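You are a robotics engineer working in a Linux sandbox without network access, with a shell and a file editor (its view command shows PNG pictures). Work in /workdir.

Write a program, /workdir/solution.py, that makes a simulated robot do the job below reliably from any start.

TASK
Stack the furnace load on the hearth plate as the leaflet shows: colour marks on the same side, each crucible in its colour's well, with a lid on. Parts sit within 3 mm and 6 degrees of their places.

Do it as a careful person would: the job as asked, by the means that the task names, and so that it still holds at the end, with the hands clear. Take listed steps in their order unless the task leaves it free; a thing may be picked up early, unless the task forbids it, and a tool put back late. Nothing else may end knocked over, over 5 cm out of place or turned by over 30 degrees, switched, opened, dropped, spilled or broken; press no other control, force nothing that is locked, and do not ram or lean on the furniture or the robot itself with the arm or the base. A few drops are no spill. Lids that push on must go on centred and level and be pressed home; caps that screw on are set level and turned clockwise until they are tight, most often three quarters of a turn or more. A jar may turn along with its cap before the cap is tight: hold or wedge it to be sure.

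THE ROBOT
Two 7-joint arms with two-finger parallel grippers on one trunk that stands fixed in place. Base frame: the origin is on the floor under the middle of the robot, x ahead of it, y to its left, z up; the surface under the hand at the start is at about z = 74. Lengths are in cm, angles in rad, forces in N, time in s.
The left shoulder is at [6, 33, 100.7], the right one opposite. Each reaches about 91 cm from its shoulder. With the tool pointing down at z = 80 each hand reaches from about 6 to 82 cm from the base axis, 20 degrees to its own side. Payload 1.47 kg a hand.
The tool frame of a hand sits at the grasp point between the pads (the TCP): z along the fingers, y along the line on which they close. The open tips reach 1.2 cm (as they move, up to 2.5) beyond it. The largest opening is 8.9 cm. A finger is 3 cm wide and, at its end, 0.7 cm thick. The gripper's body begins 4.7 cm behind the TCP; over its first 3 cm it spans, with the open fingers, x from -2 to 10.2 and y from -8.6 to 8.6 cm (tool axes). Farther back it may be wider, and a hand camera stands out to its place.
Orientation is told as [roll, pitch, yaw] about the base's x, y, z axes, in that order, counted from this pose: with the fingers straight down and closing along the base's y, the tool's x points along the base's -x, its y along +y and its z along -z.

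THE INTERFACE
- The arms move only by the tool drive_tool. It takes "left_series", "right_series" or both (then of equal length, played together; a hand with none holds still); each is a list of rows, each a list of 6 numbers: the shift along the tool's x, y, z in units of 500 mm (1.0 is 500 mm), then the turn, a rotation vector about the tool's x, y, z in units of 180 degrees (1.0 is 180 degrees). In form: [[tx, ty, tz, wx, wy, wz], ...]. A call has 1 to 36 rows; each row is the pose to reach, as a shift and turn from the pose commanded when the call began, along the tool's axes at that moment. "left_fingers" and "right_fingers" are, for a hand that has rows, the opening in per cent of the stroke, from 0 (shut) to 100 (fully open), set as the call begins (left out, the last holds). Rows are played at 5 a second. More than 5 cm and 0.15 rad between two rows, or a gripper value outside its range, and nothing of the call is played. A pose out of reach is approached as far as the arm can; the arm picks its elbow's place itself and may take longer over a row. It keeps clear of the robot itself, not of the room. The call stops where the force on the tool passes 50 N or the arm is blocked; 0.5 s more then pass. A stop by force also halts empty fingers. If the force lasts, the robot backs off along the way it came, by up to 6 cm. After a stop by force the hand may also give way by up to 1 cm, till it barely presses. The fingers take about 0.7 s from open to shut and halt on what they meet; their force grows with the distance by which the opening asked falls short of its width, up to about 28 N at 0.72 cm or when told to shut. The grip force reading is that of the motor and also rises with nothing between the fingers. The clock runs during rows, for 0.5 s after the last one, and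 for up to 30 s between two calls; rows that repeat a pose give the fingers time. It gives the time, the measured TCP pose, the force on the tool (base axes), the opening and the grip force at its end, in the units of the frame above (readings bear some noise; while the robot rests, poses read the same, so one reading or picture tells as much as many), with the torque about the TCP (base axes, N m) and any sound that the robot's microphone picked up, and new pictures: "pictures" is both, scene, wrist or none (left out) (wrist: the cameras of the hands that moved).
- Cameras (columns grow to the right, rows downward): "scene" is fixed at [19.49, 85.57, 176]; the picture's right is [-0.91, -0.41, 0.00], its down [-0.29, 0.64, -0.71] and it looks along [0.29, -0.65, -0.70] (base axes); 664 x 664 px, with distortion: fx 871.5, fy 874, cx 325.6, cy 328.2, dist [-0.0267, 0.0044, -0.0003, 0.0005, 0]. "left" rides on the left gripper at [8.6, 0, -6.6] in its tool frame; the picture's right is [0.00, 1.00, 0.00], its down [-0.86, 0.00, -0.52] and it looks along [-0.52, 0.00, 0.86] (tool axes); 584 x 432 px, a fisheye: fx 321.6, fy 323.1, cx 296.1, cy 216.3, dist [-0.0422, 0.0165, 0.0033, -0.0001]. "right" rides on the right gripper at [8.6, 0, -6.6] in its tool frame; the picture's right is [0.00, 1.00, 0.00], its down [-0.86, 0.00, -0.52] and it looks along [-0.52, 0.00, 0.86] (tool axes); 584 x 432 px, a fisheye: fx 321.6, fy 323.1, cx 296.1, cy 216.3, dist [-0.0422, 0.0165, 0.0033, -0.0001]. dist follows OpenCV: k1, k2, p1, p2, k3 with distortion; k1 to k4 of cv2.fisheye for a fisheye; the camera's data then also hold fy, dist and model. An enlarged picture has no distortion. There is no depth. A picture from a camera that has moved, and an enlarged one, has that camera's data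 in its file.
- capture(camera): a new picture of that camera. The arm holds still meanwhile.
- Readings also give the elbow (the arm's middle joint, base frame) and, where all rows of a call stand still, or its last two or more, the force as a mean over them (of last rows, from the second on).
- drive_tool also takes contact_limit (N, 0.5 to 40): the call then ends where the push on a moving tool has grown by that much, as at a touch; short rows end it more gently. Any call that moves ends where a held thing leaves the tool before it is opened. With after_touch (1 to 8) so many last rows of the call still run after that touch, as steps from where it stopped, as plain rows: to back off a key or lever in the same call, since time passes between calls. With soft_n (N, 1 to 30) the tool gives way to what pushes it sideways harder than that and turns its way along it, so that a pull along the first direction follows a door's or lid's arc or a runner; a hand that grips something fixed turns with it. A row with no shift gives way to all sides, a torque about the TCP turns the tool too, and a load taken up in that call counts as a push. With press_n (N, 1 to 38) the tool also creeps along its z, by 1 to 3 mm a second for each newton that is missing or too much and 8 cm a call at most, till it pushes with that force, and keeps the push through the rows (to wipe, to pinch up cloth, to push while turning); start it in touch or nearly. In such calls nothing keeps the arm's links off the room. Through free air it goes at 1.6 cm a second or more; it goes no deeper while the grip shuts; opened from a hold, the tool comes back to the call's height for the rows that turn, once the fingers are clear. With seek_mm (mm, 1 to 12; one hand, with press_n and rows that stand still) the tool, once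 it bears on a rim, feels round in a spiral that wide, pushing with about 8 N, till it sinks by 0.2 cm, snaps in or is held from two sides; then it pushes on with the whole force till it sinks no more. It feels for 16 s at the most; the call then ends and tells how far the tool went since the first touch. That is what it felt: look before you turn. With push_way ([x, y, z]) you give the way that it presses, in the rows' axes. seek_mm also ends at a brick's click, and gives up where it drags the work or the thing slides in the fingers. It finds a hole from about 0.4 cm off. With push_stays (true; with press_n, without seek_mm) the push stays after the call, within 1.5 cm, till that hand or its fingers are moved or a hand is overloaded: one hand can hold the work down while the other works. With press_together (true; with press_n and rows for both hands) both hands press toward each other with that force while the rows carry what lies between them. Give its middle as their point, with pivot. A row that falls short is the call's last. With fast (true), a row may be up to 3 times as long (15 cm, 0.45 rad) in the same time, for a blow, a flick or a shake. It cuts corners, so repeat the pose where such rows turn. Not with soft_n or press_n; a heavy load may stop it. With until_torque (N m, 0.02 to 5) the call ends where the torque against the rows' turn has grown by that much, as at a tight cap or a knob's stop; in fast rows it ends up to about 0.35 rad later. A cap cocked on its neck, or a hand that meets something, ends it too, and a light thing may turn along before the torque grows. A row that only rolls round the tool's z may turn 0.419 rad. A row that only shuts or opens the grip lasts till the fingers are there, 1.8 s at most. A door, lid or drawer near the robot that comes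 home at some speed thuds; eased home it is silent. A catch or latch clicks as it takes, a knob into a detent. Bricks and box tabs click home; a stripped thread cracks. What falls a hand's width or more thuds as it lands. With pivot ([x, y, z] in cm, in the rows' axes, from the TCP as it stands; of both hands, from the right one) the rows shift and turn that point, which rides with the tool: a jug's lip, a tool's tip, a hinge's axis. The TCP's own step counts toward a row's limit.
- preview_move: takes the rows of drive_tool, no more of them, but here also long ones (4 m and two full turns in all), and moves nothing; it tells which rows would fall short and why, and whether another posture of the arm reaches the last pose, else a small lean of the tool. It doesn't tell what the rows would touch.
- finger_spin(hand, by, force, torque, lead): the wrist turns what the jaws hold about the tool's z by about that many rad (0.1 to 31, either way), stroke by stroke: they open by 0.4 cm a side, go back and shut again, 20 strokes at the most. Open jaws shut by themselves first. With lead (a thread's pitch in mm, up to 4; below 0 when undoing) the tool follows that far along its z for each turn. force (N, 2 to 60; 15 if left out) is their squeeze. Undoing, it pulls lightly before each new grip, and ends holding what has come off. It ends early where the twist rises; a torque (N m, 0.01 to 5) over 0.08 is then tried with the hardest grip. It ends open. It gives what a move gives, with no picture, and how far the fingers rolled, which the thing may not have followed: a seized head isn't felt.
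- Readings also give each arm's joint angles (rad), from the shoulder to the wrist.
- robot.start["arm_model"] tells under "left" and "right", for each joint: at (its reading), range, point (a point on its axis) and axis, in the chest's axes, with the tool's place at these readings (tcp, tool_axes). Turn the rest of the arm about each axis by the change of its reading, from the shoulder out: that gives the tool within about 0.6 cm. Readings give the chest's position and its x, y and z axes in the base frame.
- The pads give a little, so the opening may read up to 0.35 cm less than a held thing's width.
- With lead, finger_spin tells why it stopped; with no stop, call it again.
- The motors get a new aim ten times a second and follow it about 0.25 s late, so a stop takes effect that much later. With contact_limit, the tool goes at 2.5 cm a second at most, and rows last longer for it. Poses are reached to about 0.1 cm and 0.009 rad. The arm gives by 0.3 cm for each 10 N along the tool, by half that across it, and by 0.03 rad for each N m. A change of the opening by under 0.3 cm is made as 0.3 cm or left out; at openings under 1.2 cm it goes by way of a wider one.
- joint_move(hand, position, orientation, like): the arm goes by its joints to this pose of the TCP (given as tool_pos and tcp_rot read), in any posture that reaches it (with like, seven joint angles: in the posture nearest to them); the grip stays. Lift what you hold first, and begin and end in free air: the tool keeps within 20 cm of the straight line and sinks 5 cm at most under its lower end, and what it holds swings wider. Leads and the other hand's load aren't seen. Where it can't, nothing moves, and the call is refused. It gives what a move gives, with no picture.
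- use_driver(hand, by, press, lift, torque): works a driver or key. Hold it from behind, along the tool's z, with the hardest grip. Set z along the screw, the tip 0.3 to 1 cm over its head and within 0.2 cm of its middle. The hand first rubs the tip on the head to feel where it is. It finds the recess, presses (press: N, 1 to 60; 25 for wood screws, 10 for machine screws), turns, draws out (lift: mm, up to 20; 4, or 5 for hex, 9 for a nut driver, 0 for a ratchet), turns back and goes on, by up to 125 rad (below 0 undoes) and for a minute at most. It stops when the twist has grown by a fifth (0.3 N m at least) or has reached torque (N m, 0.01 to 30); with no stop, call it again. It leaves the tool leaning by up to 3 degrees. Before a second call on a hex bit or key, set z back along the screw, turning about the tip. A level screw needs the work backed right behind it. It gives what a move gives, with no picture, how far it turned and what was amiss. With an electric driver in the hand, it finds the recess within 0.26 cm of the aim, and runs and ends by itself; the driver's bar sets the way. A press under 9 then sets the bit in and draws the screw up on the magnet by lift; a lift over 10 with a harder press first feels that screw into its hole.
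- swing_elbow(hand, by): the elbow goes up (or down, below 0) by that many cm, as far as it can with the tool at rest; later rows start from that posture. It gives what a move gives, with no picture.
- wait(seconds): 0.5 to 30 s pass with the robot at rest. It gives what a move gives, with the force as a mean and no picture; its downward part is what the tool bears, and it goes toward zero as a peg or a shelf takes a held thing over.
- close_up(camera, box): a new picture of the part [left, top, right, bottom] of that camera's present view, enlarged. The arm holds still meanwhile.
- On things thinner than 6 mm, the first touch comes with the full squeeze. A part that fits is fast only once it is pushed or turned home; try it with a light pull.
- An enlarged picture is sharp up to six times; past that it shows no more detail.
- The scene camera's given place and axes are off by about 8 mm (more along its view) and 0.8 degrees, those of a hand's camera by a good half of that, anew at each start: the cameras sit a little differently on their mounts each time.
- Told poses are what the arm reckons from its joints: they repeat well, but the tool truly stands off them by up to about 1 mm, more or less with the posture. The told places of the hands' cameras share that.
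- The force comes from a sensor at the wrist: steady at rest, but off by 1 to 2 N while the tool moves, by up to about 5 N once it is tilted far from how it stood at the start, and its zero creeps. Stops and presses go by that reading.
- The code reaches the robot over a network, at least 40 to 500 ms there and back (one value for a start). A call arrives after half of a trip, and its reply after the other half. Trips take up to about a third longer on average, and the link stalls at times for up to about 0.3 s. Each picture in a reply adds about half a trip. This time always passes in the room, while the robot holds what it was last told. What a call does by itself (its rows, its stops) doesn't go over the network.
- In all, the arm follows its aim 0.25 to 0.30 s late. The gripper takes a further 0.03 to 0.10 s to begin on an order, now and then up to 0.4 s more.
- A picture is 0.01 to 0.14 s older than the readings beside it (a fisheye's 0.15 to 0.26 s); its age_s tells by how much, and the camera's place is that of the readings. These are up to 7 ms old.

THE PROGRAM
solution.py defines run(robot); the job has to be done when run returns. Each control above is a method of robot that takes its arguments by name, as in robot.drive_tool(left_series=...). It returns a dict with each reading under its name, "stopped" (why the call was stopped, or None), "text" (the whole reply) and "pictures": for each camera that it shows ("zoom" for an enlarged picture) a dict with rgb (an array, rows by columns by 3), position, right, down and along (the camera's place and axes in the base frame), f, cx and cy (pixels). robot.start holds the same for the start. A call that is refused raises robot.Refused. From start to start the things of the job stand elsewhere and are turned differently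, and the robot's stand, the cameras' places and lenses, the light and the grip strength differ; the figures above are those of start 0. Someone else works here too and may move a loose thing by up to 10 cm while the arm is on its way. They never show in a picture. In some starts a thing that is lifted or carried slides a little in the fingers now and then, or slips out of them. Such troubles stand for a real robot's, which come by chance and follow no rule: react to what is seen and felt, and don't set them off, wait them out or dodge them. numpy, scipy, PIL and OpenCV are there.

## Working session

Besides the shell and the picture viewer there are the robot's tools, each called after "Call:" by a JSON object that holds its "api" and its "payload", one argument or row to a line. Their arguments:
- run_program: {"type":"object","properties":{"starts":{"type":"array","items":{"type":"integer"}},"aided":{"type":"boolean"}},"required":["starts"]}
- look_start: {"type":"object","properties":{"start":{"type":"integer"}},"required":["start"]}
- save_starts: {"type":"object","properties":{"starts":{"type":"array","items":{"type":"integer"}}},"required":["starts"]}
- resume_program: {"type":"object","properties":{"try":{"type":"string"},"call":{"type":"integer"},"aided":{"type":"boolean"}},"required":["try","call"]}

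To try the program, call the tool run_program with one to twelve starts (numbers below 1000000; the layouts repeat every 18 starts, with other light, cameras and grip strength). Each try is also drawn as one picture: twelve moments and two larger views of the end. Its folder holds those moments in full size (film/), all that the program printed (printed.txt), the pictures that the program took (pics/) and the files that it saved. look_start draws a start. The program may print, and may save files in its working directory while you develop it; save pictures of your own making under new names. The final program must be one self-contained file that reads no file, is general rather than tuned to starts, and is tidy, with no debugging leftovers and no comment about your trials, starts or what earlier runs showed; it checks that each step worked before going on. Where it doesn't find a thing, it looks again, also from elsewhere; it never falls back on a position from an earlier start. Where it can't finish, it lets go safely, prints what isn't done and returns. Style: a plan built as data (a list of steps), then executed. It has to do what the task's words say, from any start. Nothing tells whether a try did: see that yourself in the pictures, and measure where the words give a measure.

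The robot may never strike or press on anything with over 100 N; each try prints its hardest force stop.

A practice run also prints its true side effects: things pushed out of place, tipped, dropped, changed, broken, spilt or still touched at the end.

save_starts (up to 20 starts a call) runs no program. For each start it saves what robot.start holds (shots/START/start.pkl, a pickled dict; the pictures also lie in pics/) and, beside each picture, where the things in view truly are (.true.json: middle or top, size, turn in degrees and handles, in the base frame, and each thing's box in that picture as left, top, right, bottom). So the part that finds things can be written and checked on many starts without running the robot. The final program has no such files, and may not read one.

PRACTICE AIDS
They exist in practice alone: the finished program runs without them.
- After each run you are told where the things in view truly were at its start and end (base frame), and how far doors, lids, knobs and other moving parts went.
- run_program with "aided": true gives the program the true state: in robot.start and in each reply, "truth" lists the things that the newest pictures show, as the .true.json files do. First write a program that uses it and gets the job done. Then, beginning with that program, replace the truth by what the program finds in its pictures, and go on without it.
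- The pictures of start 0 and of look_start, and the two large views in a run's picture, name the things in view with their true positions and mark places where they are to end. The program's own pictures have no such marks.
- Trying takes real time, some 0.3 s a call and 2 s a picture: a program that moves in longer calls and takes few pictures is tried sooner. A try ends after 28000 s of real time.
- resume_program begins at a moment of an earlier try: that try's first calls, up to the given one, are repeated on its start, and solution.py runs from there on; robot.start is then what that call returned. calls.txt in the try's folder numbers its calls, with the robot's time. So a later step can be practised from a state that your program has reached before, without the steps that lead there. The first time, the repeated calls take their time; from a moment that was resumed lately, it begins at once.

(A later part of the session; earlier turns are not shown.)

```bash
cd /workdir && cat src/10_geometry.py src/15_plan.py src/20_vision.py
```

```text
"""Stack the furnace load on the hearth plate, in the order of the leaflet.

Everything is found with the hand cameras, by fitting the edges of known shapes to enlarged
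pictures. Lengths are in cm, angles in degrees; a pose is a 4 x 4 matrix in the base frame.
"""
from collections import Counter, deque
from colorsys import rgb_to_hsv
from contextlib import suppress
from dataclasses import dataclass
from functools import lru_cache
from itertools import product

import cv2
import numpy as np
from numpy.linalg import inv, norm
from scipy.optimize import least_squares
from scipy.spatial import ConvexHull
from scipy.spatial.transform import Rotation


class Trouble(Exception):
    """A try at a step failed; a fresh look and another try may help."""


class Dropped(Trouble):
    """The load has left the fingers."""


# ---------------------------------------------------------------- poses

UP = np.array([0.0, 0.0, 1.0])
FLIP = np.diag([1.0, -1.0, -1.0, 1.0])


def rigid(at, rotation):
    matrix = np.eye(4)
    matrix[:3, :3], matrix[:3, 3] = rotation, at
    return matrix


def pose(at=(0, 0, 0), yaw=0, pitch=0, roll=0):
    return rigid(at, Rotation.from_euler("ZYX", [yaw, pitch, roll], degrees=True).as_matrix())


def tool_pose(at, yaw, lean=0, roll=0):
    """The camera stands out towards `yaw`; `lean` swings the fingers that way too."""
    return pose(at, yaw, -lean, roll) @ FLIP


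def shifted(matrix, by):
    return rigid(matrix[:3, 3] + by, matrix[:3, :3])


def raised(matrix, by):
    return shifted(matrix, UP * by)


def carry(matrix, points):
    return np.asarray(points, float) @ matrix[:3, :3].T + matrix[:3, 3]


def unit(vectors):
    return vectors / np.maximum(norm(vectors, axis=-1, keepdims=True), 1e-9)


def wrap(angle):
    return (angle + 180) % 360 - 180


def yaw_of(matrix):
    return np.degrees(np.arctan2(matrix[1, 0], matrix[0, 0]))


def tilt_of(matrix):
    return np.degrees(np.arccos(np.clip(matrix[2, 2], -1, 1)))


def lies(matrix):
    return tilt_of(matrix) > 70


def angle_between(a, b):
    return np.degrees(Rotation.from_matrix(a[:3, :3].T @ b[:3, :3]).magnitude())


def distance(a, b):
    return norm(a[:3, 3] - b[:3, 3])


# ---------------------------------------------------------------- shapes

def circle(radius, z, x=0.0, y=0.0, sides=40):
    angles = np.arange(sides) * 2 * np.pi / sides
    return np.c_[x + radius * np.cos(angles), y + radius * np.sin(angles), np.full(sides, z)]


def oblong(length, width, z, x=0.0, y=0.0):
    corners = np.array([[-1, -1, 0], [1, -1, 0], [1, 1, 0], [-1, 1, 0]])
    return corners * [length / 2, width / 2, 0] + [x, y, z]


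def cuboid(xs, ys, zs):
    return np.array(list(product(xs, ys, zs)), float)


def drum(radius, low, high, x=0.0, y=0.0):
    return np.vstack([circle(radius, z, x, y, sides=16) for z in (low, high)])


def along(starts, ends, side_a, side_b, mark, spacing=0.22, trim=0.12):
    """Edge samples, in rows of: point, tangent, normals of the two faces, mark, clearness."""
    rows = []
    for start, end, a, b in zip(starts, ends, side_a, side_b):
        length = norm(end - start)
        count = int(min(length / spacing, 12 + 1.5 * length))
        steps = np.linspace(trim, length - trim, count) / length if count > 1 else [0.5]
        rows += [np.r_[start + (end - start) * s, (end - start) / length, a, b, mark, 1]
                 for s in steps]
    return np.array(rows).reshape(-1, 14)


def loft(rings, marks=None, first=-UP, rails=True):
    """Edge samples of the surface through `rings`, which begins with a face normal to `first`.

    An edge shows where it is an outline. The rings in `marks` show anyway: +1 where the surface
    turns brighter there, -1 where it turns darker.
    """
    marks = marks or {}
    sides = len(rings[0])
    faces = [np.tile(first, (sides, 1))]
    faces += [unit(np.cross(np.roll(low, -1, 0) - low, high - low))
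              for low, high in zip(rings, rings[1:])]
    faces.append(np.tile(UP, (sides, 1)))
    edges = [along(ring, np.roll(ring, -1, 0), faces[i + 1], faces[i], marks.get(i, 0))
             for i, ring in enumerate(rings)]
    for low, high, face in zip(rings, rings[1:], faces[1:]):
        if rails and norm(high[0] - low[0]) > 0.4:
            edges.append(along(low, high, np.roll(face, 1, 0), face, 0))
    return np.vstack(edges)


def lathe(profile, marks=None, first=-UP):
    return loft([circle(radius, z) for radius, z in profile], marks, first)


def inlay(outline):
    return loft([np.asarray(outline, float)], {0: -1}, first=UP)


def faint(edges):
    """Edges that help where they show, but may well not show."""
    return np.c_[edges[:, :13], np.zeros(len(edges))]


def planes_of(points):
    return np.unique(ConvexHull(points).equations.round(4), axis=0)


def thinned(points, spacing):
    """The indices of one point for each cell of that size."""
    return np.unique((points / spacing).round(), axis=0, return_index=True)[1]


def skin_of(corners):
    """Points spread over a convex lump, its corners among them."""
    weights = np.array([(a, b, 8 - a - b) for a in range(9) for b in range(9 - a)]) / 8
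    points = (weights @ corners[ConvexHull(corners).simplices]).reshape(-1, 3)
    return np.vstack([corners, points[thinned(points, max(0.6, np.ptp(corners, axis=0).max() / 8))]])


class Shape:
    """Edges for the cameras, and convex lumps for hiding and colliding."""

    def __init__(self, edges, lumps):
        self.edges = np.vstack(edges) if edges else None
        self.planes = [planes_of(lump) for lump in lumps]
        self.corners = np.vstack(lumps)
        self.skin = np.vstack([skin_of(lump) for lump in lumps])
        self.middle = (self.corners.min(0) + self.corners.max(0)) / 2
        self.radius = norm(self.corners - self.middle, axis=1).max()

    def depth(self, points):
        """About how far outside the shape these points of its own frame are."""
        return np.min([(points @ p[:, :3].T + p[:, 3]).max(-1) for p in self.planes], axis=0)

    def hides(self, eye, points, grown):
        hidden = np.zeros(len(points), bool)
        for planes in self.planes:
            start = planes[:, :3] @ eye + planes[:, 3] - grown
            slope = (points - eye) @ planes[:, :3].T
            cross = -start / np.where(abs(slope) < 1e-9, 1e-9, slope)
            enter = np.where(slope < 0, cross, 0).max(1)
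            hidden |= (0 < enter) & (enter < np.where(slope >= 0, cross, 1).min(1).clip(max=1))
        return hidden

    def outline(self, eye):
        """The edge samples that `eye` sees: points, tangents with the body left, clearness."""
        points, tangents, marks = self.edges[:, :3], self.edges[:, 3:6], self.edges[:, 12]
        left = (self.edges[:, 6:9] * (eye - points)).sum(1) > 0
        right = (self.edges[:, 9:12] * (eye - points)).sum(1) > 0
        signs = np.where(left & right, marks, left.astype(float) - right)
        shown = signs != 0
        shown[shown] = ~self.hides(eye, points[shown], -0.08)
        return points[shown], (tangents * signs[:, None])[shown], self.edges[shown, 13] > 0


def tip_length(width):
    """How far the finger tips reach beyond the TCP: they swing on links as they shut."""
    return np.sqrt(5.33 ** 2 - ((width - 1.9) / 2) ** 2) - 2.84


@lru_cache(maxsize=None)
def gripper(width):
    """The hand in its tool frame: body, plug, camera, wrist and the two fingers."""
    tip, half = tip_length(width), width / 2
    lumps = [cuboid((-2.7, 2.7), (-5.1, 5.1), (-15, -4.4)),
             cuboid((-5, -2.7), (-1.8, 1.8), (-11.5, -7.3)),
             cuboid((6.5, 10.3), (-1.4, 1.4), (-9.5, -5.2)), drum(4.7, -28, -15)]
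    finger = [np.vstack([cuboid((-across, across), (0, 0.7), (-back,))
                         for across, back in ((1.2, 0), (1.49, 0.12), (1.6, 0.4), (1.6, 4))]),
              cuboid((-0.8, 0.8), (0.7, 1.4), (-4, -0.85)),
              cuboid((-1.5, 1.5), (0.2, 1.7), (-6.5, -4)),
              np.vstack([cuboid((-1, 1), (1.7,), (-7, -4.2)), cuboid((-1, 1), (4.5,), (-9, -6))])]
    return Shape([], lumps + [(lump + [0, half, tip]) * [1, side, 1]
                              for lump in finger for side in (-1, 1)])


# ---------------------------------------------------------------- the parts

def whiteness(image):
    return image.min(-1)


def redness(image):
    return image[..., 0]


def tealness(image):
    return image[..., 1:].min(-1) - image[..., 0]


@dataclass(eq=False)
class Kind:
    """A sort of thing, and how it is handled."""
    name: str
    shape: Shape
    key: callable           # the mix of colours in which it stands out bright
    count: int = 1          # how many there are
    turn: int = 15          # it is the same when turned by this angle
    grips: tuple = ()       # ways to hold it: yaw of the tool, width between the pads
    grip_height: float = 0  # where on it the pads end
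    leeway: float = 1.1     # how much wider the fingers open to go round it
    sink: float = 0         # how deep it goes into its place
    flank: float = 0        # if it can fall over: the height of its axis when it lies

    @property
    def round(self):
        return self.turn < 180


WELLS = (-7.2, -2.4, 2.4, 7.2)
LOWER_TIER = ("red", "green", "yellow", "blue")
UPPER_TIER = ("black", "pink", "purple", "orange")
SLOTS = (-11.6, 11.6)
PEG = (0.0, -3.5, 0.0)
MARK_Y = -2.1
PLATE_THICK, SHELF_THICK = 2.0, 1.1
CRUCIBLE_HIGH, SHOULDER_HIGH = 3.6, 6.8


def board(length, width, thick, details):
    """A flat thing. Its origin is the middle of its top."""
    rim = oblong(length, width, 0)
    outline = along(rim, np.roll(rim, -1, 0), [UP] * 4,
                    [(0, -1, 0), (1, 0, 0), (0, 1, 0), (-1, 0, 0)], 1, trim=0.5)
    return Shape([outline, *details],
                 [cuboid((-length / 2, length / 2), (-width / 2, width / 2), (-thick, 0))])


def wells_and_slots(slot):
    """The details of the plate and of the shelf. Their colour marks lie towards -y."""
    return ([inlay(circle(1.35, -0.06, x)) for x in WELLS]
            + [inlay(oblong(1.8, 0.9, 0.01, x, MARK_Y)) for x in WELLS]
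            + [inlay(oblong(*slot, 0, x)) for x in SLOTS])


ARROWS = [inlay([(x - 1.26, -2.82, 0), (x, -4.47, 0), (x + 1.26, -2.82, 0)]) for x in (-8.5, 8.5)]
LEAFLET = Kind("leaflet", board(42, 29.7, 0.3, []), whiteness, turn=360)
LEAFLET.shape.edges = LEAFLET.shape.edges[LEAFLET.shape.edges[:, 1] < -6]   # seen from above: its foot
PLATE = Kind("plate", board(28, 10, PLATE_THICK, wells_and_slots((1.69, 3.89)) + ARROWS),
             redness, turn=360)
SHELF = Kind("shelf", board(27, 5.4, SHELF_THICK, wells_and_slots((1.09, 2.48))), redness,
             turn=360, grips=((0, 5.4), (180, 5.4)), grip_height=-0.92, leeway=0.9, sink=0.9)
PROP = Kind("prop", Shape(
    [loft([oblong(1.6, 3.8, 0), oblong(1.6, 3.8, SHOULDER_HIGH)], {1: 1}),
     faint(loft([oblong(1.0, 2.4, SHOULDER_HIGH), oblong(1.0, 2.4, 7.55), oblong(0.7, 2.1, 7.7)],
                first=UP))],
    [cuboid((-0.8, 0.8), (-1.9, 1.9), (0, SHOULDER_HIGH)),
     cuboid((-0.5, 0.5), (-1.2, 1.2), (SHOULDER_HIGH, 7.7))]),
    redness, count=2, turn=180, grips=((90, 1.6), (0, 3.8)), grip_height=4.4, sink=0.8,
    flank=0.8)
CRUCIBLE = Kind("crucible", Shape(
    [lathe([(1.19, 0), (1.25, 0.08), (1.295, 1.3), (1.34, 2.19), (1.375, 3.56), (1.325, 3.61),
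            (1.2, 3.61), (1.15, 3.56), (1.15, 3.3)], {2: -1, 3: 1, 7: -1})],
    [np.vstack([circle(1.26, 0, sides=16), circle(1.38, CRUCIBLE_HIGH, sides=16)])]),
    whiteness, count=8, grips=((0, 2.7),), grip_height=1.7, sink=0.5, flank=1.3)
KNOB = faint(lathe([(0.605, 0.97), (0.605, 1.81), (0.545, 1.92)], {0: -1}, first=UP))
LID_LUMPS = [drum(1.09, 0, 0.62), drum(1.5, 0.62, 0.92), drum(0.6, 0.92, 1.9)]
LID = Kind("lid", Shape(
    [faint(lathe([(0.98, 0), (1.09, 0.12), (1.09, 0.66)])),
     lathe([(1.485, 0.66), (1.485, 0.87), (0.6, 0.97)]), KNOB], LID_LUMPS),
    whiteness, count=8, grips=((0, 1.2),), grip_height=1.1, leeway=1.7, sink=0.62)
# Against a white crucible, only the upper edge of a lid's brim shows.
SEATED_LID = Shape([lathe([(1.485, 0.85), (1.485, 0.87), (0.6, 0.97)]), KNOB], LID_LUMPS)
RING = Kind("ring", Shape(
    [lathe([(0.95, 0), (1.0, 0.05), (1.0, 0.85), (0.95, 0.9), (0.55, 0.9), (0.47, 0.82),
            (0.47, 0.6)], {2: 1})],
    [drum(1.0, 0, 0.9)]),
    tealness, grips=((0, 2.0),), grip_height=0.2, sink=0.7)


@dataclass(eq=False)
class Thing:
    kind: Kind
    pose: np.ndarray
    colour: str = None
    misses: int = 0     # how often the fingers have failed to take it

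    @property
    def middle(self):
        return carry(self.pose, self.kind.shape.middle)

    @property
    def heights(self):
        return carry(self.pose, self.kind.shape.corners)[:, 2]

    @property
    def lying(self):
        return lies(self.pose)

    def gap(self, points):
        """About how far the nearest of these points is from the thing, up to 3 cm."""
        near = points[norm(points - self.middle, axis=1) < self.kind.shape.radius + 3]
        return self.kind.shape.depth(carry(inv(self.pose), near)).min(initial=3)


# ---------------------------------------------------------------- the plan

@dataclass(eq=False)
class Place:
    """Where a part belongs: on `base`, at the pose `seat` in the frame of that base."""
    name: str
    kind: Kind
    base: str
    seat: np.ndarray
    colour: str = None

    def takes(self, thing):
        return thing.kind is self.kind and thing.colour == self.colour


@dataclass
class Step:
    name: str
    action: str     # a method of Worker
    arguments: tuple = ()


FIND_PLATE = "find the plate"


def tier(base, colours):
    crucibles = [Place(f"{colour} crucible", CRUCIBLE, base, pose((x, 0, -CRUCIBLE.sink)), colour)
                 for colour, x in zip(colours, WELLS)]
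    lids = [Place(f"lid of the {place.name}", LID, place.name, pose((0, 0, CRUCIBLE_HIGH - LID.sink)))
            for place in crucibles]
    return crucibles + lids


def make_plan():
    props = [Place(f"{which} prop", PROP, "plate", pose((x, 0, -PROP.sink)))
             for which, x in zip(("first", "second"), SLOTS)]
    ring = Place("firing ring", RING, "plate", pose(PEG))
    shelf = Place("shelf", SHELF, "plate", pose((0, 0, SHOULDER_HIGH - PROP.sink + SHELF_THICK)))
    lower, upper = [*props, ring, *tier("plate", LOWER_TIER)], [shelf, *tier("shelf", UPPER_TIER)]
    return [Step("turn the wrists to the front", "unfold"),
            Step(FIND_PLATE, "survey"),
            Step("calibrate the left camera", "calibrate", (0,)),
            Step("calibrate the right camera", "calibrate", (1,)),
            Step("find the parts", "take_stock"),
            *[Step(place.name, "put", (place,)) for place in lower],
            Step("inspect the lower tier", "survey"),
            *[Step(place.name, "put", (place,)) for place in upper],
            Step("inspect the upper tier", "survey"),
            Step("take the hands away", "withdraw")]


# ---------------------------------------------------------------- vision

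class View:
    """An enlarged picture of a hand's camera, with the pose of that hand."""

    def __init__(self, picture, tool, mount, width):
        self.image = cv2.GaussianBlur(picture["rgb"].astype(np.float32), (0, 0), 0.7)
        self.focal = picture["f"]
        self.centre = np.array([picture["cx"], picture["cy"]]) - 0.5
        self.tool, self.hand = tool, gripper(round(width, 1))
        self.fields = {}
        self.use(mount)

    def use(self, mount):
        self.camera = self.tool @ mount
        self.eye = self.camera[:3, 3]

    def project(self, points):
        local = (points - self.eye) @ self.camera[:3, :3]
        return local[..., :2] / np.maximum(local[..., 2:], 0.1) * self.focal + self.centre

    def inside(self, pixels, border=4):
        return ((pixels > border) & (pixels < np.array(self.image.shape[1::-1]) - border)).all(-1)

    def scale(self, point):
        """Pixels to a cm at that point."""
        return self.focal / max((point - self.eye) @ self.camera[:3, 2], 5)

    def sample(self, pixels):
        return cv2.remap(self.image, pixels.astype(np.float32), None, cv2.INTER_CUBIC,
                         borderMode=cv2.BORDER_REPLICATE)

    def colours(self, points):
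        return self.sample(self.project(points)[None])[0].clip(1, 255)

    def shows(self, points, others=()):
        """Which points are in the picture, and neither behind the hand nor behind `others`."""
        shown = self.inside(self.project(points))
        shown[shown] = ~hidden(self.eye, points[shown], others)
        local = inv(self.tool)
        shown[shown] = ~self.hand.hides(carry(local, self.eye), carry(local, points[shown]), 0.12)
        return shown

    def field(self, key, blur):
        """The direction in which the key brightens, as unit vectors at clear edges."""
        if (key, blur) not in self.fields:
            smooth = cv2.GaussianBlur(key(np.log(self.image + 12)), (0, 0), blur)
            slope = np.dstack(np.gradient(smooth)[::-1]) * blur
            self.fields[key, blur] = slope / np.hypot(norm(slope, axis=2, keepdims=True), 0.05)
        return self.fields[key, blur]

    def outline(self, shape, at):
        points, tangents, clear = shape.outline(carry(inv(at), self.eye))
        return carry(at, points), tangents @ at[:3, :3].T, clear

    def lefts(self, points, tangents):
        """Pixels of edge samples, and the picture's direction to the left of each edge."""
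        pixels = self.project(points)
        ahead = unit(self.project(points + 0.01 * tangents) - pixels)
        return pixels, np.c_[ahead[:, 1], -ahead[:, 0]]

    def snap(self, pixels, normals, reach):
        """Offset along each normal of the best edge within `reach` pixels, and its contrast."""
        steps = np.arange(-reach - 1.5, reach + 1.6, 0.5)
        line = pixels[:, None] + steps[:, None] * normals[:, None]
        aside = (normals[:, ::-1] * [1, -1])[:, None]
        profile = sum(self.sample(line + k * aside) for k in (-1.2, 0, 1.2)) / 3
        slope = norm(profile[:, 2:] - profile[:, :-2], axis=2)
        peak = (slope[:, 1:-1] >= slope[:, :-2]) & (slope[:, 1:-1] > slope[:, 2:])
        liking = np.exp(-(steps[2:-2] / reach) ** 2)
        best = np.argmax(peak * np.sqrt(slope[:, 1:-1]) * liking, axis=1)
        rows = np.arange(len(pixels))
        before, top, after = (slope[rows, best + k] for k in range(3))
        offset = 0.25 * (before - after) / np.minimum(before - 2 * top + after, -1e-6)
        level = norm(profile[rows, best + 2], axis=1) + 40
        return steps[best + 2] + offset.clip(-0.5, 0.5), peak[rows, best] * top / level


def hidden(eye, points, things):
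    behind = np.zeros(len(points), bool)
    for thing in things:
        if len(points) and (norm(np.cross(unit(points - eye), thing.middle - eye), axis=1).min()
                            < thing.kind.shape.radius):
            local = inv(thing.pose)
            behind |= thing.kind.shape.hides(carry(local, eye), carry(local, points), 0.04)
    return behind


@dataclass
class Fit:
    pose: np.ndarray
    support: float = 0.0    # the share of the edges in sight that the picture bears out
    share: float = 0.0      # the share of the edges that are in sight


def fit(view, shape, start, slack, others=(), reach=0.3, axes=np.eye(4)):
    """Move a shape from `start` till its edges lie on those of the picture.

    `slack` says how readily it shifts along and turns about the `axes`; `reach` is how far off
    the start may be.
    """
    at, axes = start.copy(), axes[:3, :3]
    stiffness = 1 / (np.r_[slack[:3], np.radians(slack[3:])] + 1e-6) ** 2
    moved = np.zeros(6)
    scale = view.scale(carry(at, shape.middle))
    blur = max(0.35, 0.01 * scale)
    for search in np.geomspace(max(reach * scale, 2.5), 2, 5):
        points, tangents, clear = view.outline(shape, at)
        shown = view.shows(points, others)
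        if shown.sum() < 12:
            return Fit(start)
        points = points[shown]
        pixels, normals = view.lefts(points, tangents[shown])
        offsets, contrast = view.snap(pixels, normals, search)
        pivot = carry(at, shape.middle)
        motions = [np.broadcast_to(axis, points.shape) for axis in axes.T]
        motions += [np.cross(axis, points - pivot) for axis in axes.T]
        rates = np.stack([((view.project(points + 1e-3 * motion) - pixels) * normals).sum(1) / 1e-3
                          for motion in motions], axis=1)
        trust = np.clip(contrast / 0.03, 0, 1) ** 2 * 0.1 / blur ** 2
        step = np.zeros(6)
        for spread in np.geomspace(search, max(0.2 * search, 1.5 * blur), 5):
            misfit = offsets - rates @ step
            weighted = rates.T * trust / (1 + (misfit / spread) ** 2) ** 2
            step = np.linalg.solve(weighted @ rates + np.diag(stiffness),
                                   weighted @ offsets - stiffness * moved)
        moved += step
        turn = Rotation.from_rotvec(axes @ step[3:]).as_matrix()
        at = rigid(pivot + axes @ step[:3] - turn @ pivot, turn) @ at
    found = (abs(offsets - rates @ step) < 2.5 * blur) & (contrast > 0.012)
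    counted = clear[shown] | found
    return Fit(at, found.sum() / max(counted.sum(), 1), shown.mean())


def best_of(fits):
    return max(fits, key=lambda found: found.support * min(found.share, 0.3), default=Fit(None))


def scan(view, kind, rests, middle, span, step):
    """Try the poses `rests` all over a square round `middle`; give the best matches with scores."""
    field = view.field(kind.key, round(max(0.6 * step * view.scale(middle), 1), 1))
    tiles = int(np.ceil(span / (10 * step)))
    ticks = (np.arange(20 * tiles) - 10 * tiles) * step
    grid = middle + np.stack(np.meshgrid(ticks, ticks, 0), -1)[:, :, 0]
    scores = np.zeros((len(rests), *grid.shape[:2]), np.float32)
    for row, column in product(range(0, len(ticks), 20), repeat=2):
        tile = np.s_[row:row + 20, column:column + 20]
        spots = grid[tile].reshape(-1, 3)
        if not view.inside(view.project(spots)).any():
            continue
        for rest, score in zip(rests, scores):
            points, tangents, clear = view.outline(kind.shape, shifted(rest, spots.mean(0)))
            if clear.sum() < 12:
                continue
            kept = np.flatnonzero(clear)[thinned(points[clear], max(step, kind.shape.radius / 9))]
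            normals = view.lefts(points[kept], tangents[kept])[1]
            pixels = view.project(points[kept] - spots.mean(0) + spots[:, None])
            slopes = cv2.remap(field, pixels.astype(np.float32), None, cv2.INTER_LINEAR)
            score[tile] = np.einsum("spk,pk->s", slopes, normals).reshape(20, 20) / len(kept)
    best = scores.max(0)
    peaks = np.argwhere((best == cv2.dilate(best, np.ones((7, 7)))) & (best > 0.3))
    return sorted(((best[r, c], shifted(rests[scores[:, r, c].argmax()], grid[r, c]))
                   for r, c in peaks), key=lambda match: -match[0])


HUES = {"red": 6, "orange": 28, "yellow": 50, "green": 129, "blue": 226, "purple": 272, "pink": 333}


def tint_of(view, at, others):
    """The colour of a crucible against its white body: of its band or, from above, its powder."""
    eye = carry(inv(at), view.eye)
    angles = np.arctan2(eye[1], eye[0]) + np.linspace(-0.9, 0.9, 9)
    facing = np.c_[np.cos(angles), np.sin(angles), 0 * angles]
    below, band, above = (carry(at, facing * 1.3 + UP * z) for z in (0.8, 1.75, 2.7))
    shown = view.shows(band, others) & view.shows(above, others)
    if shown.sum() >= 3 and norm(view.project(band) - view.project(above), axis=1).mean() > 5.5:
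        white = np.maximum(view.colours(above), view.colours(below) * view.shows(below, others)[:, None])
        return np.median((view.colours(band) / white)[shown], axis=0)
    powder = carry(at, circle(0.3, 2.7, sides=8))
    if norm(unit(eye)[:2]) > 0.55 or not view.shows(powder, others).all():
        return None
    rim = view.colours(carry(at, circle(1.25, CRUCIBLE_HIGH)))
    return np.median(view.colours(powder), axis=0) / np.percentile(rim, 80, axis=0)


def colour_of(view, at, others):
    tint = tint_of(view, at, others)
    if tint is None:
        return None
    if np.ptp(tint) < 0.15:
        return "black" if tint.max() < 0.26 else None
    hue = 360 * rgb_to_hsv(*tint)[0]
    return min(HUES, key=lambda name: abs(wrap(hue - HUES[name])))


def hue_of(view, at, points, others):
    """Logs of red and of blue over green at these points of a thing."""
    points = carry(at, points)
    shown = view.shows(points, others)
    if shown.sum() < 3:
        return None
    red, green, blue = np.log(view.colours(points[shown])).T
    return np.c_[red - green, blue - green]


def clarity(view, kind, at, others):
    """How clearly a thing at this pose stands out bright all along its outline, from -1 to 1."""
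    points, tangents, clear = view.outline(kind.shape, at)
    kept = clear & view.shows(points, others)
    if not kept.any():
        return 0
    pixels, normals = view.lefts(points[kept], tangents[kept])
    field = view.field(kind.key, max(round(0.05 * view.scale(at[:3, 3])), 1))
    slopes = cv2.remap(field, pixels[None].astype(np.float32), None, cv2.INTER_LINEAR)[0]
    return (slopes * normals).sum(1).mean()


def marking(view, at, others):
    """How much a board at this pose stands out from its bare surface where the marks belong."""
    marks, bare = (carry(at, [(x - aside * np.sign(x), MARK_Y, 0) for x in WELLS]) for aside in (0, 1.5))
    shown = view.shows(marks, others) & view.shows(bare, others)
    contrast = norm(np.log(view.colours(marks) / view.colours(bare)), axis=1)
    return contrast[shown].mean() if shown.any() else 0.15


def painted(view, kind, at, others):
    """Whether the colours at this pose are those of the kind."""
    if kind in (PLATE, SHELF):
        return marking(view, at, others) >= marking(view, at @ pose(yaw=180), others)
    if kind is LID:
        hue = hue_of(view, at, np.vstack([circle(1.1, 0.8, sides=12), [0, 0, 1.9]]), others)
        return (hue is not None and clarity(view, kind, at, others) > 0.7
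                and (abs(np.median(hue, axis=0) - [0.07, -0.13]) < 0.24).all())
    if kind is PROP:
        tenon = cuboid((-0.3, 0, 0.3), (-0.8, 0, 0.8), (7.7,))
        if lies(at):
            tip, body = (view.colours(carry(at, tenon - UP * down)) for down in (0.45, 1.5))
            return np.median(norm(np.log(tip / body), axis=1)) < 0.3
        hue = hue_of(view, at, tenon, others)
        return hue is None or (abs(np.median(hue, axis=0) - [0.15, -0.3]) < 0.35).all()
    if kind is RING:
        hue = hue_of(view, at, circle(0.75, 0.9, sides=12), others)
        return hue is not None and (np.median(hue, axis=0) * [-1, 1] > [0.5, -0.35]).all()
    return True
```

```bash
cd /workdir && cat src/30_hand.py src/40_bench.py
```

```text
# ---------------------------------------------------------------- the hands

MOUNT = rigid((8.63, 0, -6.62), np.array([[0, 1, 0], [-0.8559, 0, -0.5172], [-0.5172, 0, 0.8559]]).T)
WIDE, MEDIUM, NEAR = [72, 30, 520, 362], [120, 30, 472, 370], [166, 130, 426, 390]
FULL_OPENING = 8.9
TOUCH = 4   # N
WRIST_BACK, WRIST_OFFSET, ARM_LENGTH = 24.7, 7.6, 64.87


def angles_of(tool):
    return Rotation.from_matrix((tool @ FLIP)[:3, :3]).as_euler("ZYX", degrees=True)


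def aimed(target, yaw, lean, away):
    """The pose of the tool from which its camera looks at `target`."""
    camera = tool_pose((0, 0, 0), yaw, lean) @ MOUNT
    return tool_pose(target - camera[:3, 3] - away * camera[:3, 2], yaw, lean)


class Hand:
    def __init__(self, robot, name, side):
        self.robot, self.name, self.side = robot, name, side
        model = robot.start["arm_model"][name]
        self.shoulder = np.add(robot.start["chest position"], model["point"][0])
        self.shoulder_sense = np.sign(model["axis"][0][2])
        self.wrist_sense = -np.sign(np.dot(model["axis"][6], model["tool_axes"][2]))
        self.mount = MOUNT
        self.load = None    # the thing between the fingers
        self.grip = None    # its pose in the tool frame
        self.span = 0       # the opening at which it was taken
        self.read(robot.start)
        self.aim = self.tool    # the pose last commanded, which the tool misses by a little

    def read(self, reply):
        self.orientation = list(reply[f"{self.name}_tcp_rot"])
        turn = Rotation.from_euler("xyz", self.orientation).as_matrix()
        self.tool = rigid(reply[f"{self.name}_tool_pos"], turn * [-1, 1, -1])
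        self.width = reply[f"{self.name}_gripper_width"]
        self.joints = np.degrees(reply[f"{self.name}_joint angles"])
        if self.load:
            self.load.pose = self.tool @ self.grip

    def stretch(self, tool):
        """From the shoulder to the wrist."""
        return tool[:3, 3] - WRIST_BACK * tool[:3, 2] - self.shoulder

    def spare(self, tool):
        """How much reach the arm has left at this pose."""
        stretch = self.stretch(tool)
        along_tool = stretch @ tool[:3, 2]
        across = norm(stretch - along_tool * tool[:3, 2])
        return ARM_LENGTH - np.hypot(along_tool, across - WRIST_OFFSET)

    def drawn_in(self, tool, spare):
        """The pose, or one nearer to the shoulder if it leaves less reach than that."""
        return shifted(tool, -max(spare - self.spare(tool), 0) * unit(self.stretch(tool) * [1, 1, 0]))

    def bearing(self, tool):
        x, y, _ = tool[:3, 3] - self.shoulder
        return np.degrees(np.arctan2(y, x))

    def twist(self, tool):
        """About how far the last joint is from its middle at this pose."""
        return wrap(angles_of(tool)[0] - self.bearing(tool))

    def route(self, stops, stride):
        """Poses through the stops that keep the last joint and the reach within their limits."""
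        poses, start = [], self.aim
        wrist = self.wrist_sense * self.joints[6]
        twist = wrist + wrap(self.twist(start) - wrist)
        for end in stops:
            angles, shift = angles_of(start), end[:3, 3] - start[:3, 3]
            turn = angles_of(end) - angles
            turn[0] = self.bearing(end) + self.twist(end) - self.bearing(start) - twist
            count = int(max(norm(shift) / stride, abs(turn).sum() / 7.5)) + 1
            spare = np.clip(min(self.spare(start), self.spare(end)), 0.3, 1)
            for share in np.arange(1, count + 1) / count:
                tool = pose(start[:3, 3] + share * shift, *(angles + share * turn)) @ FLIP
                poses.append(self.drawn_in(tool, spare))
            start, twist = end, self.twist(end)
        return poses + poses[-1:]

    def drive(self, poses, opening=None, **options):
        """Play the poses in one call; tell why it was stopped, if it was."""
        steps = [inv(self.aim) @ tool for tool in poses]
        options[f"{self.name}_series"] = [
            [*step[:3, 3] / 50, *Rotation.from_matrix(step[:3, :3]).as_rotvec() / np.pi]
            for step in steps]
        if opening is not None:
            options[f"{self.name}_fingers"] = min(100 * opening / FULL_OPENING, 100)
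        reply = self.robot.drive_tool(**options)
        self.read(reply)
        miss = inv(poses[-1]) @ self.tool
        turn = Rotation.from_matrix(miss[:3, :3]).as_rotvec()
        trust = 0.25 if norm(miss[:3, 3]) < 0.2 and norm(turn) < 0.014 else 1
        self.aim = poses[-1] @ rigid(trust * miss[:3, 3], Rotation.from_rotvec(trust * turn).as_matrix())
        if self.load and self.width < self.span - 0.45:
            self.load = None
            raise Dropped("the part slipped out of the fingers")
        return reply["stopped"]

    def move(self, *stops, opening=None):
        """Go through free air."""
        poses = self.route(stops, 3.0 if self.load else 4.0)
        for part in np.array_split(poses, len(poses) // 22 + 1):
            if stopped := self.drive(part, opening):
                raise Trouble(f"the {self.name} arm was stopped: {stopped}")
        if distance(self.tool, poses[-1]) > 1.5 or angle_between(self.tool, poses[-1]) > 4:
            raise Trouble(f"the {self.name} arm fell short")

    def feel(self, *stops, stride=0.5):
        """Go slowly, and stop at a touch. Tell whether there was one."""
        way = sum(map(distance, (self.aim, *stops), stops))
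        return bool(self.drive(self.route(stops, max(stride, way / 28)), contact_limit=TOUCH))

    @property
    def cramped(self):
        """Whether the shoulder has wound itself round, so that it may run into its stops."""
        return abs(self.shoulder_sense * self.joints[0] - self.bearing(self.tool)) > 75

    def unwind(self):
        """Bring the elbow up over the line from the shoulder to the tool."""
        like = np.radians([self.shoulder_sense * self.bearing(self.tool), 15, 0, 100, 0, 80, 0])
        self.read(self.robot.joint_move(hand=self.name, position=self.tool[:3, 3].tolist(),
                                        orientation=self.orientation, like=like.tolist()))
        self.aim = self.tool

    def set_fingers(self, opening):
        self.drive([self.aim] * 3, opening)

    def look(self, box):
        picture = self.robot.close_up(camera=self.name, box=box)["pictures"]["zoom"]
        return View(picture, self.tool, self.mount, self.width)

    def calibrate(self, views, plate):
        """Find how the camera sits on the hand, from pictures of the plate taken all round it."""
        def unpack(values):
            turn = Rotation.from_rotvec(values[3:6], degrees=True).as_matrix()
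            return MOUNT @ rigid(values[:3], turn), pose(values[6:9], values[9])

        def misfit(values):
            mount, at = unpack(values)
            seen = [carry(inv(view.tool @ mount) @ at, points) - carry(local, points)
                    for view, local, points in sightings]
            return np.r_[np.concatenate(seen).ravel(), 0.02 * values[:6]]

        values = np.r_[np.zeros(6), plate.pose[:3, 3], yaw_of(plate.pose)]
        for reach in (1.2, 0.5):
            sightings = []
            for view in views:
                view.use(self.mount)
                found = fit(view, PLATE.shape, plate.pose, (1, 1, 1, 2, 2, 3), reach=reach)
                if found.support > 0.6:
                    points = view.outline(PLATE.shape, found.pose)[0]
                    points = carry(inv(found.pose), points[view.shows(points)])
                    sightings.append((view, inv(view.camera) @ found.pose,
                                      points[np.linspace(0, len(points) - 1, 8, dtype=int)]))
            if len(sightings) < len(views) - 1:
                raise Trouble("the plate was not seen from all sides")
            result = least_squares(misfit, values, loss="soft_l1", f_scale=0.05)
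            values = result.x
            self.mount, plate.pose = unpack(values)
        if result.fun.std() > 0.15:
            raise Trouble("the pictures of the plate do not agree")


# ---------------------------------------------------------------- what stands where

PARTS = (SHELF, LEAFLET, PROP, CRUCIBLE, LID, RING)
LEAFLET_SLOPE, TRAY_FLOOR = 60, 0.4

# How readily a fit may shift along and turn about x, y and z.
LEVEL = (1, 1, 0.12, 0.01, 0.01, 8)
TIPPY = (1, 1, 0.25, 10, 10, 0.01)
HELD = (0.04, 0.04, 0.2, 0.5, 0.8, 0.5)


def upright(at):
    return pose(at[:3, 3], yaw_of(at))


def turned_round(kind, at):
    """The pose in which a long thing fills the same spot the other way round."""
    middle = pose(carry(at, UP * SHOULDER_HIGH / 2 if kind is PROP else kind.shape.middle))
    return middle @ pose(yaw=180) @ inv(middle) @ at


class Bench:
    """The things as they were last seen."""

    def __init__(self):
        self.table = 74.0
        self.loose = []
        self.built = {}     # the plate and what has been put on it, by name

    def things(self, *but):
        return [thing for thing in [*self.built.values(), *self.loose] if thing not in but]

    def known(self, kind):
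        return [thing for thing in self.things() if thing.kind is kind]

    def top(self):
        return max([self.table + 8.1] + [thing.heights.max() for thing in self.things()
                                         if thing.kind is not LEAFLET])

    def seat(self, place):
        return self.built[place.base].pose @ place.seat

    def move_plate(self, to):
        """What stands on the plate moves along with it."""
        change = upright(to) @ inv(self.built["plate"].pose)
        for thing in self.built.values():
            thing.pose = change @ thing.pose

    def rests(self, kind, lying=False):
        """The poses in which a thing may stand or lie, over the origin of the table."""
        if kind is LEAFLET:
            return [pose((0, 0, 0.2), yaw, 0, LEAFLET_SLOPE) @ pose((0, 14.85, 0))
                    for yaw in range(-110, -65, 5)]
        floor = 0 if kind is PLATE else TRAY_FLOOR * 0.7
        if lying:
            return [pose((0, 0, floor + kind.flank), yaw, 88 if kind.round else 90)
                    @ pose(-kind.shape.middle) for yaw in range(0, 360, 12)]
        yaws = [0] if kind.round else range(0, 180, 15 if kind is PROP else 5)
        return [pose((0, 0, floor - kind.shape.corners[:, 2].min()), yaw) for yaw in yaws]

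    def find_plate(self, view, middle):
        """Look for the plate where it was, then all round `middle`; tell whether it is there."""
        plate = self.built.get("plate")
        matches = scan(view, PLATE, self.rests(PLATE), np.r_[middle, self.table], 20, 0.7)
        starts = [start @ pose(yaw=turn) for _, start in matches[:3] for turn in (0, 180)]
        fits = []
        for start in starts + [plate.pose] if plate else starts:
            riders = [Thing(thing.kind, start @ inv(plate.pose) @ thing.pose)
                      for thing in self.built.values() if thing is not plate]
            found = fit(view, PLATE.shape, start, (1, 1, 0.5, 0.5, 0.5, 8), riders, reach=1)
            if (found.support > 0.78 and found.share > 0.15 and painted(view, PLATE, found.pose, riders)
                    and not (riders and angle_between(found.pose, plate.pose) > 90)):
                fits.append(found)
        if fits:
            self.built.setdefault("plate", Thing(PLATE, np.eye(4)))
            self.move_plate(max(fits, key=lambda found: found.support).pose)
        return bool(fits)

    def measure(self, view, kind, start, others, reach=0.45):
        """Fit a thing that stands free; it is taken as level unless it clearly tilts."""
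        if kind is LEAFLET:
            return fit(view, kind.shape, start, (2, 2, 0.5, 3, 3, 5), others, reach)

        def lifted(at, by):
            """The pose that looks the same from the camera, but is higher."""
            ray = view.eye - carry(at, kind.shape.middle)
            return shifted(at, ray / ray[2] * by)

        def height(at):
            return Thing(kind, at).heights.min() - self.table

        level = start if lies(start) else upright(start)
        floors = (TRAY_FLOOR, 0) if height(level) < 1 else (height(level),)
        found = best_of(fit(view, kind.shape, lifted(level, floor - height(level)), LEVEL, others, reach)
                        for floor in floors)
        if kind.round or lies(start):
            starts = [start, found.pose]
            if 0.55 < found.support < 0.88 and clarity(view, kind, found.pose, others) > 0.4:
                middle = pose(kind.shape.middle)
                starts += [found.pose @ middle @ pose(pitch=pitch, roll=roll) @ inv(middle)
                           for pitch, roll in ((14, 0), (-14, 0), (0, 14), (0, -14))]
            tipped = best_of(fit(view, kind.shape, at, TIPPY, others, reach) for at in starts)
            if (tilt_of(inv(found.pose) @ tipped.pose) > 5
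                    and tipped.support > found.support + 0.03):
                found = tipped
        return Fit(lifted(found.pose, max(-height(found.pose), 0)), found.support, found.share)

    def recognise(self, view, kind, start, others, reach=0.45, doubt=0.65):
        """The thing near that pose, if the picture bears one out."""
        starts = [start, turned_round(kind, start)] if kind is SHELF or lies(start) else [start]
        fits = [self.measure(view, kind, at, others, reach) for at in starts]
        found = best_of(found for found in fits if painted(view, kind, found.pose, others))
        if found.support < doubt or found.share < (0.55 if kind.shape.radius < 5 else 0.25):
            return None
        colour = colour_of(view, found.pose, others) if kind is CRUCIBLE else None
        return Thing(kind, found.pose, colour) if colour or kind is not CRUCIBLE else None

    def discover(self, view, kind, middle, span, lying=False):
        """Add the things of a kind that the picture shows round `middle` and that are new."""
        step = 0.25 if kind.round else 0.3 if kind is PROP else 0.7
        rests = self.rests(kind, lying)
        matches = scan(view, kind, rests, np.r_[middle[:2], self.table], span, step)
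        for score, start in matches[:4 + 3 * kind.count]:
            others = self.things()
            core = carry(start, kind.shape.middle[None])
            if any(other.gap(core) < 0.5 for other in others):
                continue
            doubt = {CRUCIBLE: 0.75, PROP: 0.89}.get(kind, max(1.4 - score, 0.7))
            if doubt < 1 and (thing := self.recognise(view, kind, start, others, 1.5 * step, doubt)):
                if kind.count == 1 or thing.colour:
                    if any(old.kind is kind and old.colour == thing.colour
                           for old in self.built.values()):
                        continue
                    self.loose = [old for old in self.loose
                                  if (old.kind, old.colour) != (kind, thing.colour)]
                self.loose.append(thing)
                if kind.count == 1:
                    break

    def refresh(self, view, middle, span, sought=None):
        """Correct, drop and add loose things round `middle`, as the picture shows them.

        If one of the kind `sought` is still missing then, it may have fallen over.
        """
        for thing in [thing for thing in self.loose if thing.kind is not LEAFLET]:
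            others = self.things(thing)
            points = view.outline(thing.kind.shape, thing.pose)[0]
            if (norm((thing.middle - middle)[:2]) > span
                    or view.shows(points, others).sum() <= len(points) * (0.4 if thing.kind is SHELF else 0.8)):
                continue
            if seen := self.recognise(view, thing.kind, thing.pose, others):
                thing.pose, thing.colour = seen.pose, seen.colour
            else:
                self.loose.remove(thing)
        for kind in PARTS:
            if kind.round or len(self.known(kind)) < kind.count:
                self.discover(view, kind, middle, span)
        if sought and sought.flank and len(self.known(sought)) < sought.count:
            self.discover(view, sought, middle, span, lying=True)

    def sits(self, view, place):
        """Whether the picture shows a part in its place; None where too little of it is in sight."""
        thing = self.built[place.name]
        others = self.things(thing)
        shape = SEATED_LID if thing.kind is LID else thing.kind.shape
        found = fit(view, shape, thing.pose, (1, 1, 0.15, 5, 5, 3), others)
        if found.share < 0.35:
            return None
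        thing.pose = found.pose
        miss = inv(self.seat(place)) @ found.pose
        askew = 0 if thing.kind.round else abs(wrap(2 * yaw_of(miss))) / 2
        if (found.support < 0.6 or norm(miss[:2, 3]) > 0.3 or abs(miss[2, 3]) > 0.33
                or max(tilt_of(miss), askew) > (1.5 if thing.kind is SHELF else 5.5)):
            return False
        thing.pose = pose((*found.pose[:2, 3], self.seat(place)[2, 3]), yaw_of(found.pose))
        return True

    def spare_place(self, kind):
        """A free spot on the table, between the plate and the robot."""
        plate = self.built["plate"].pose
        front = -12 * np.sign(plate[0, 1])
        height = -PLATE_THICK - kind.shape.corners[:, 2].min()
        places = [Place("spare part", kind, "plate", pose((x, front, height))) for x in (0, 5, -5, 10, -10)]
        return max(places, key=lambda place: min(
            thing.gap(carry(self.seat(place), kind.shape.skin)) for thing in self.things()))
```

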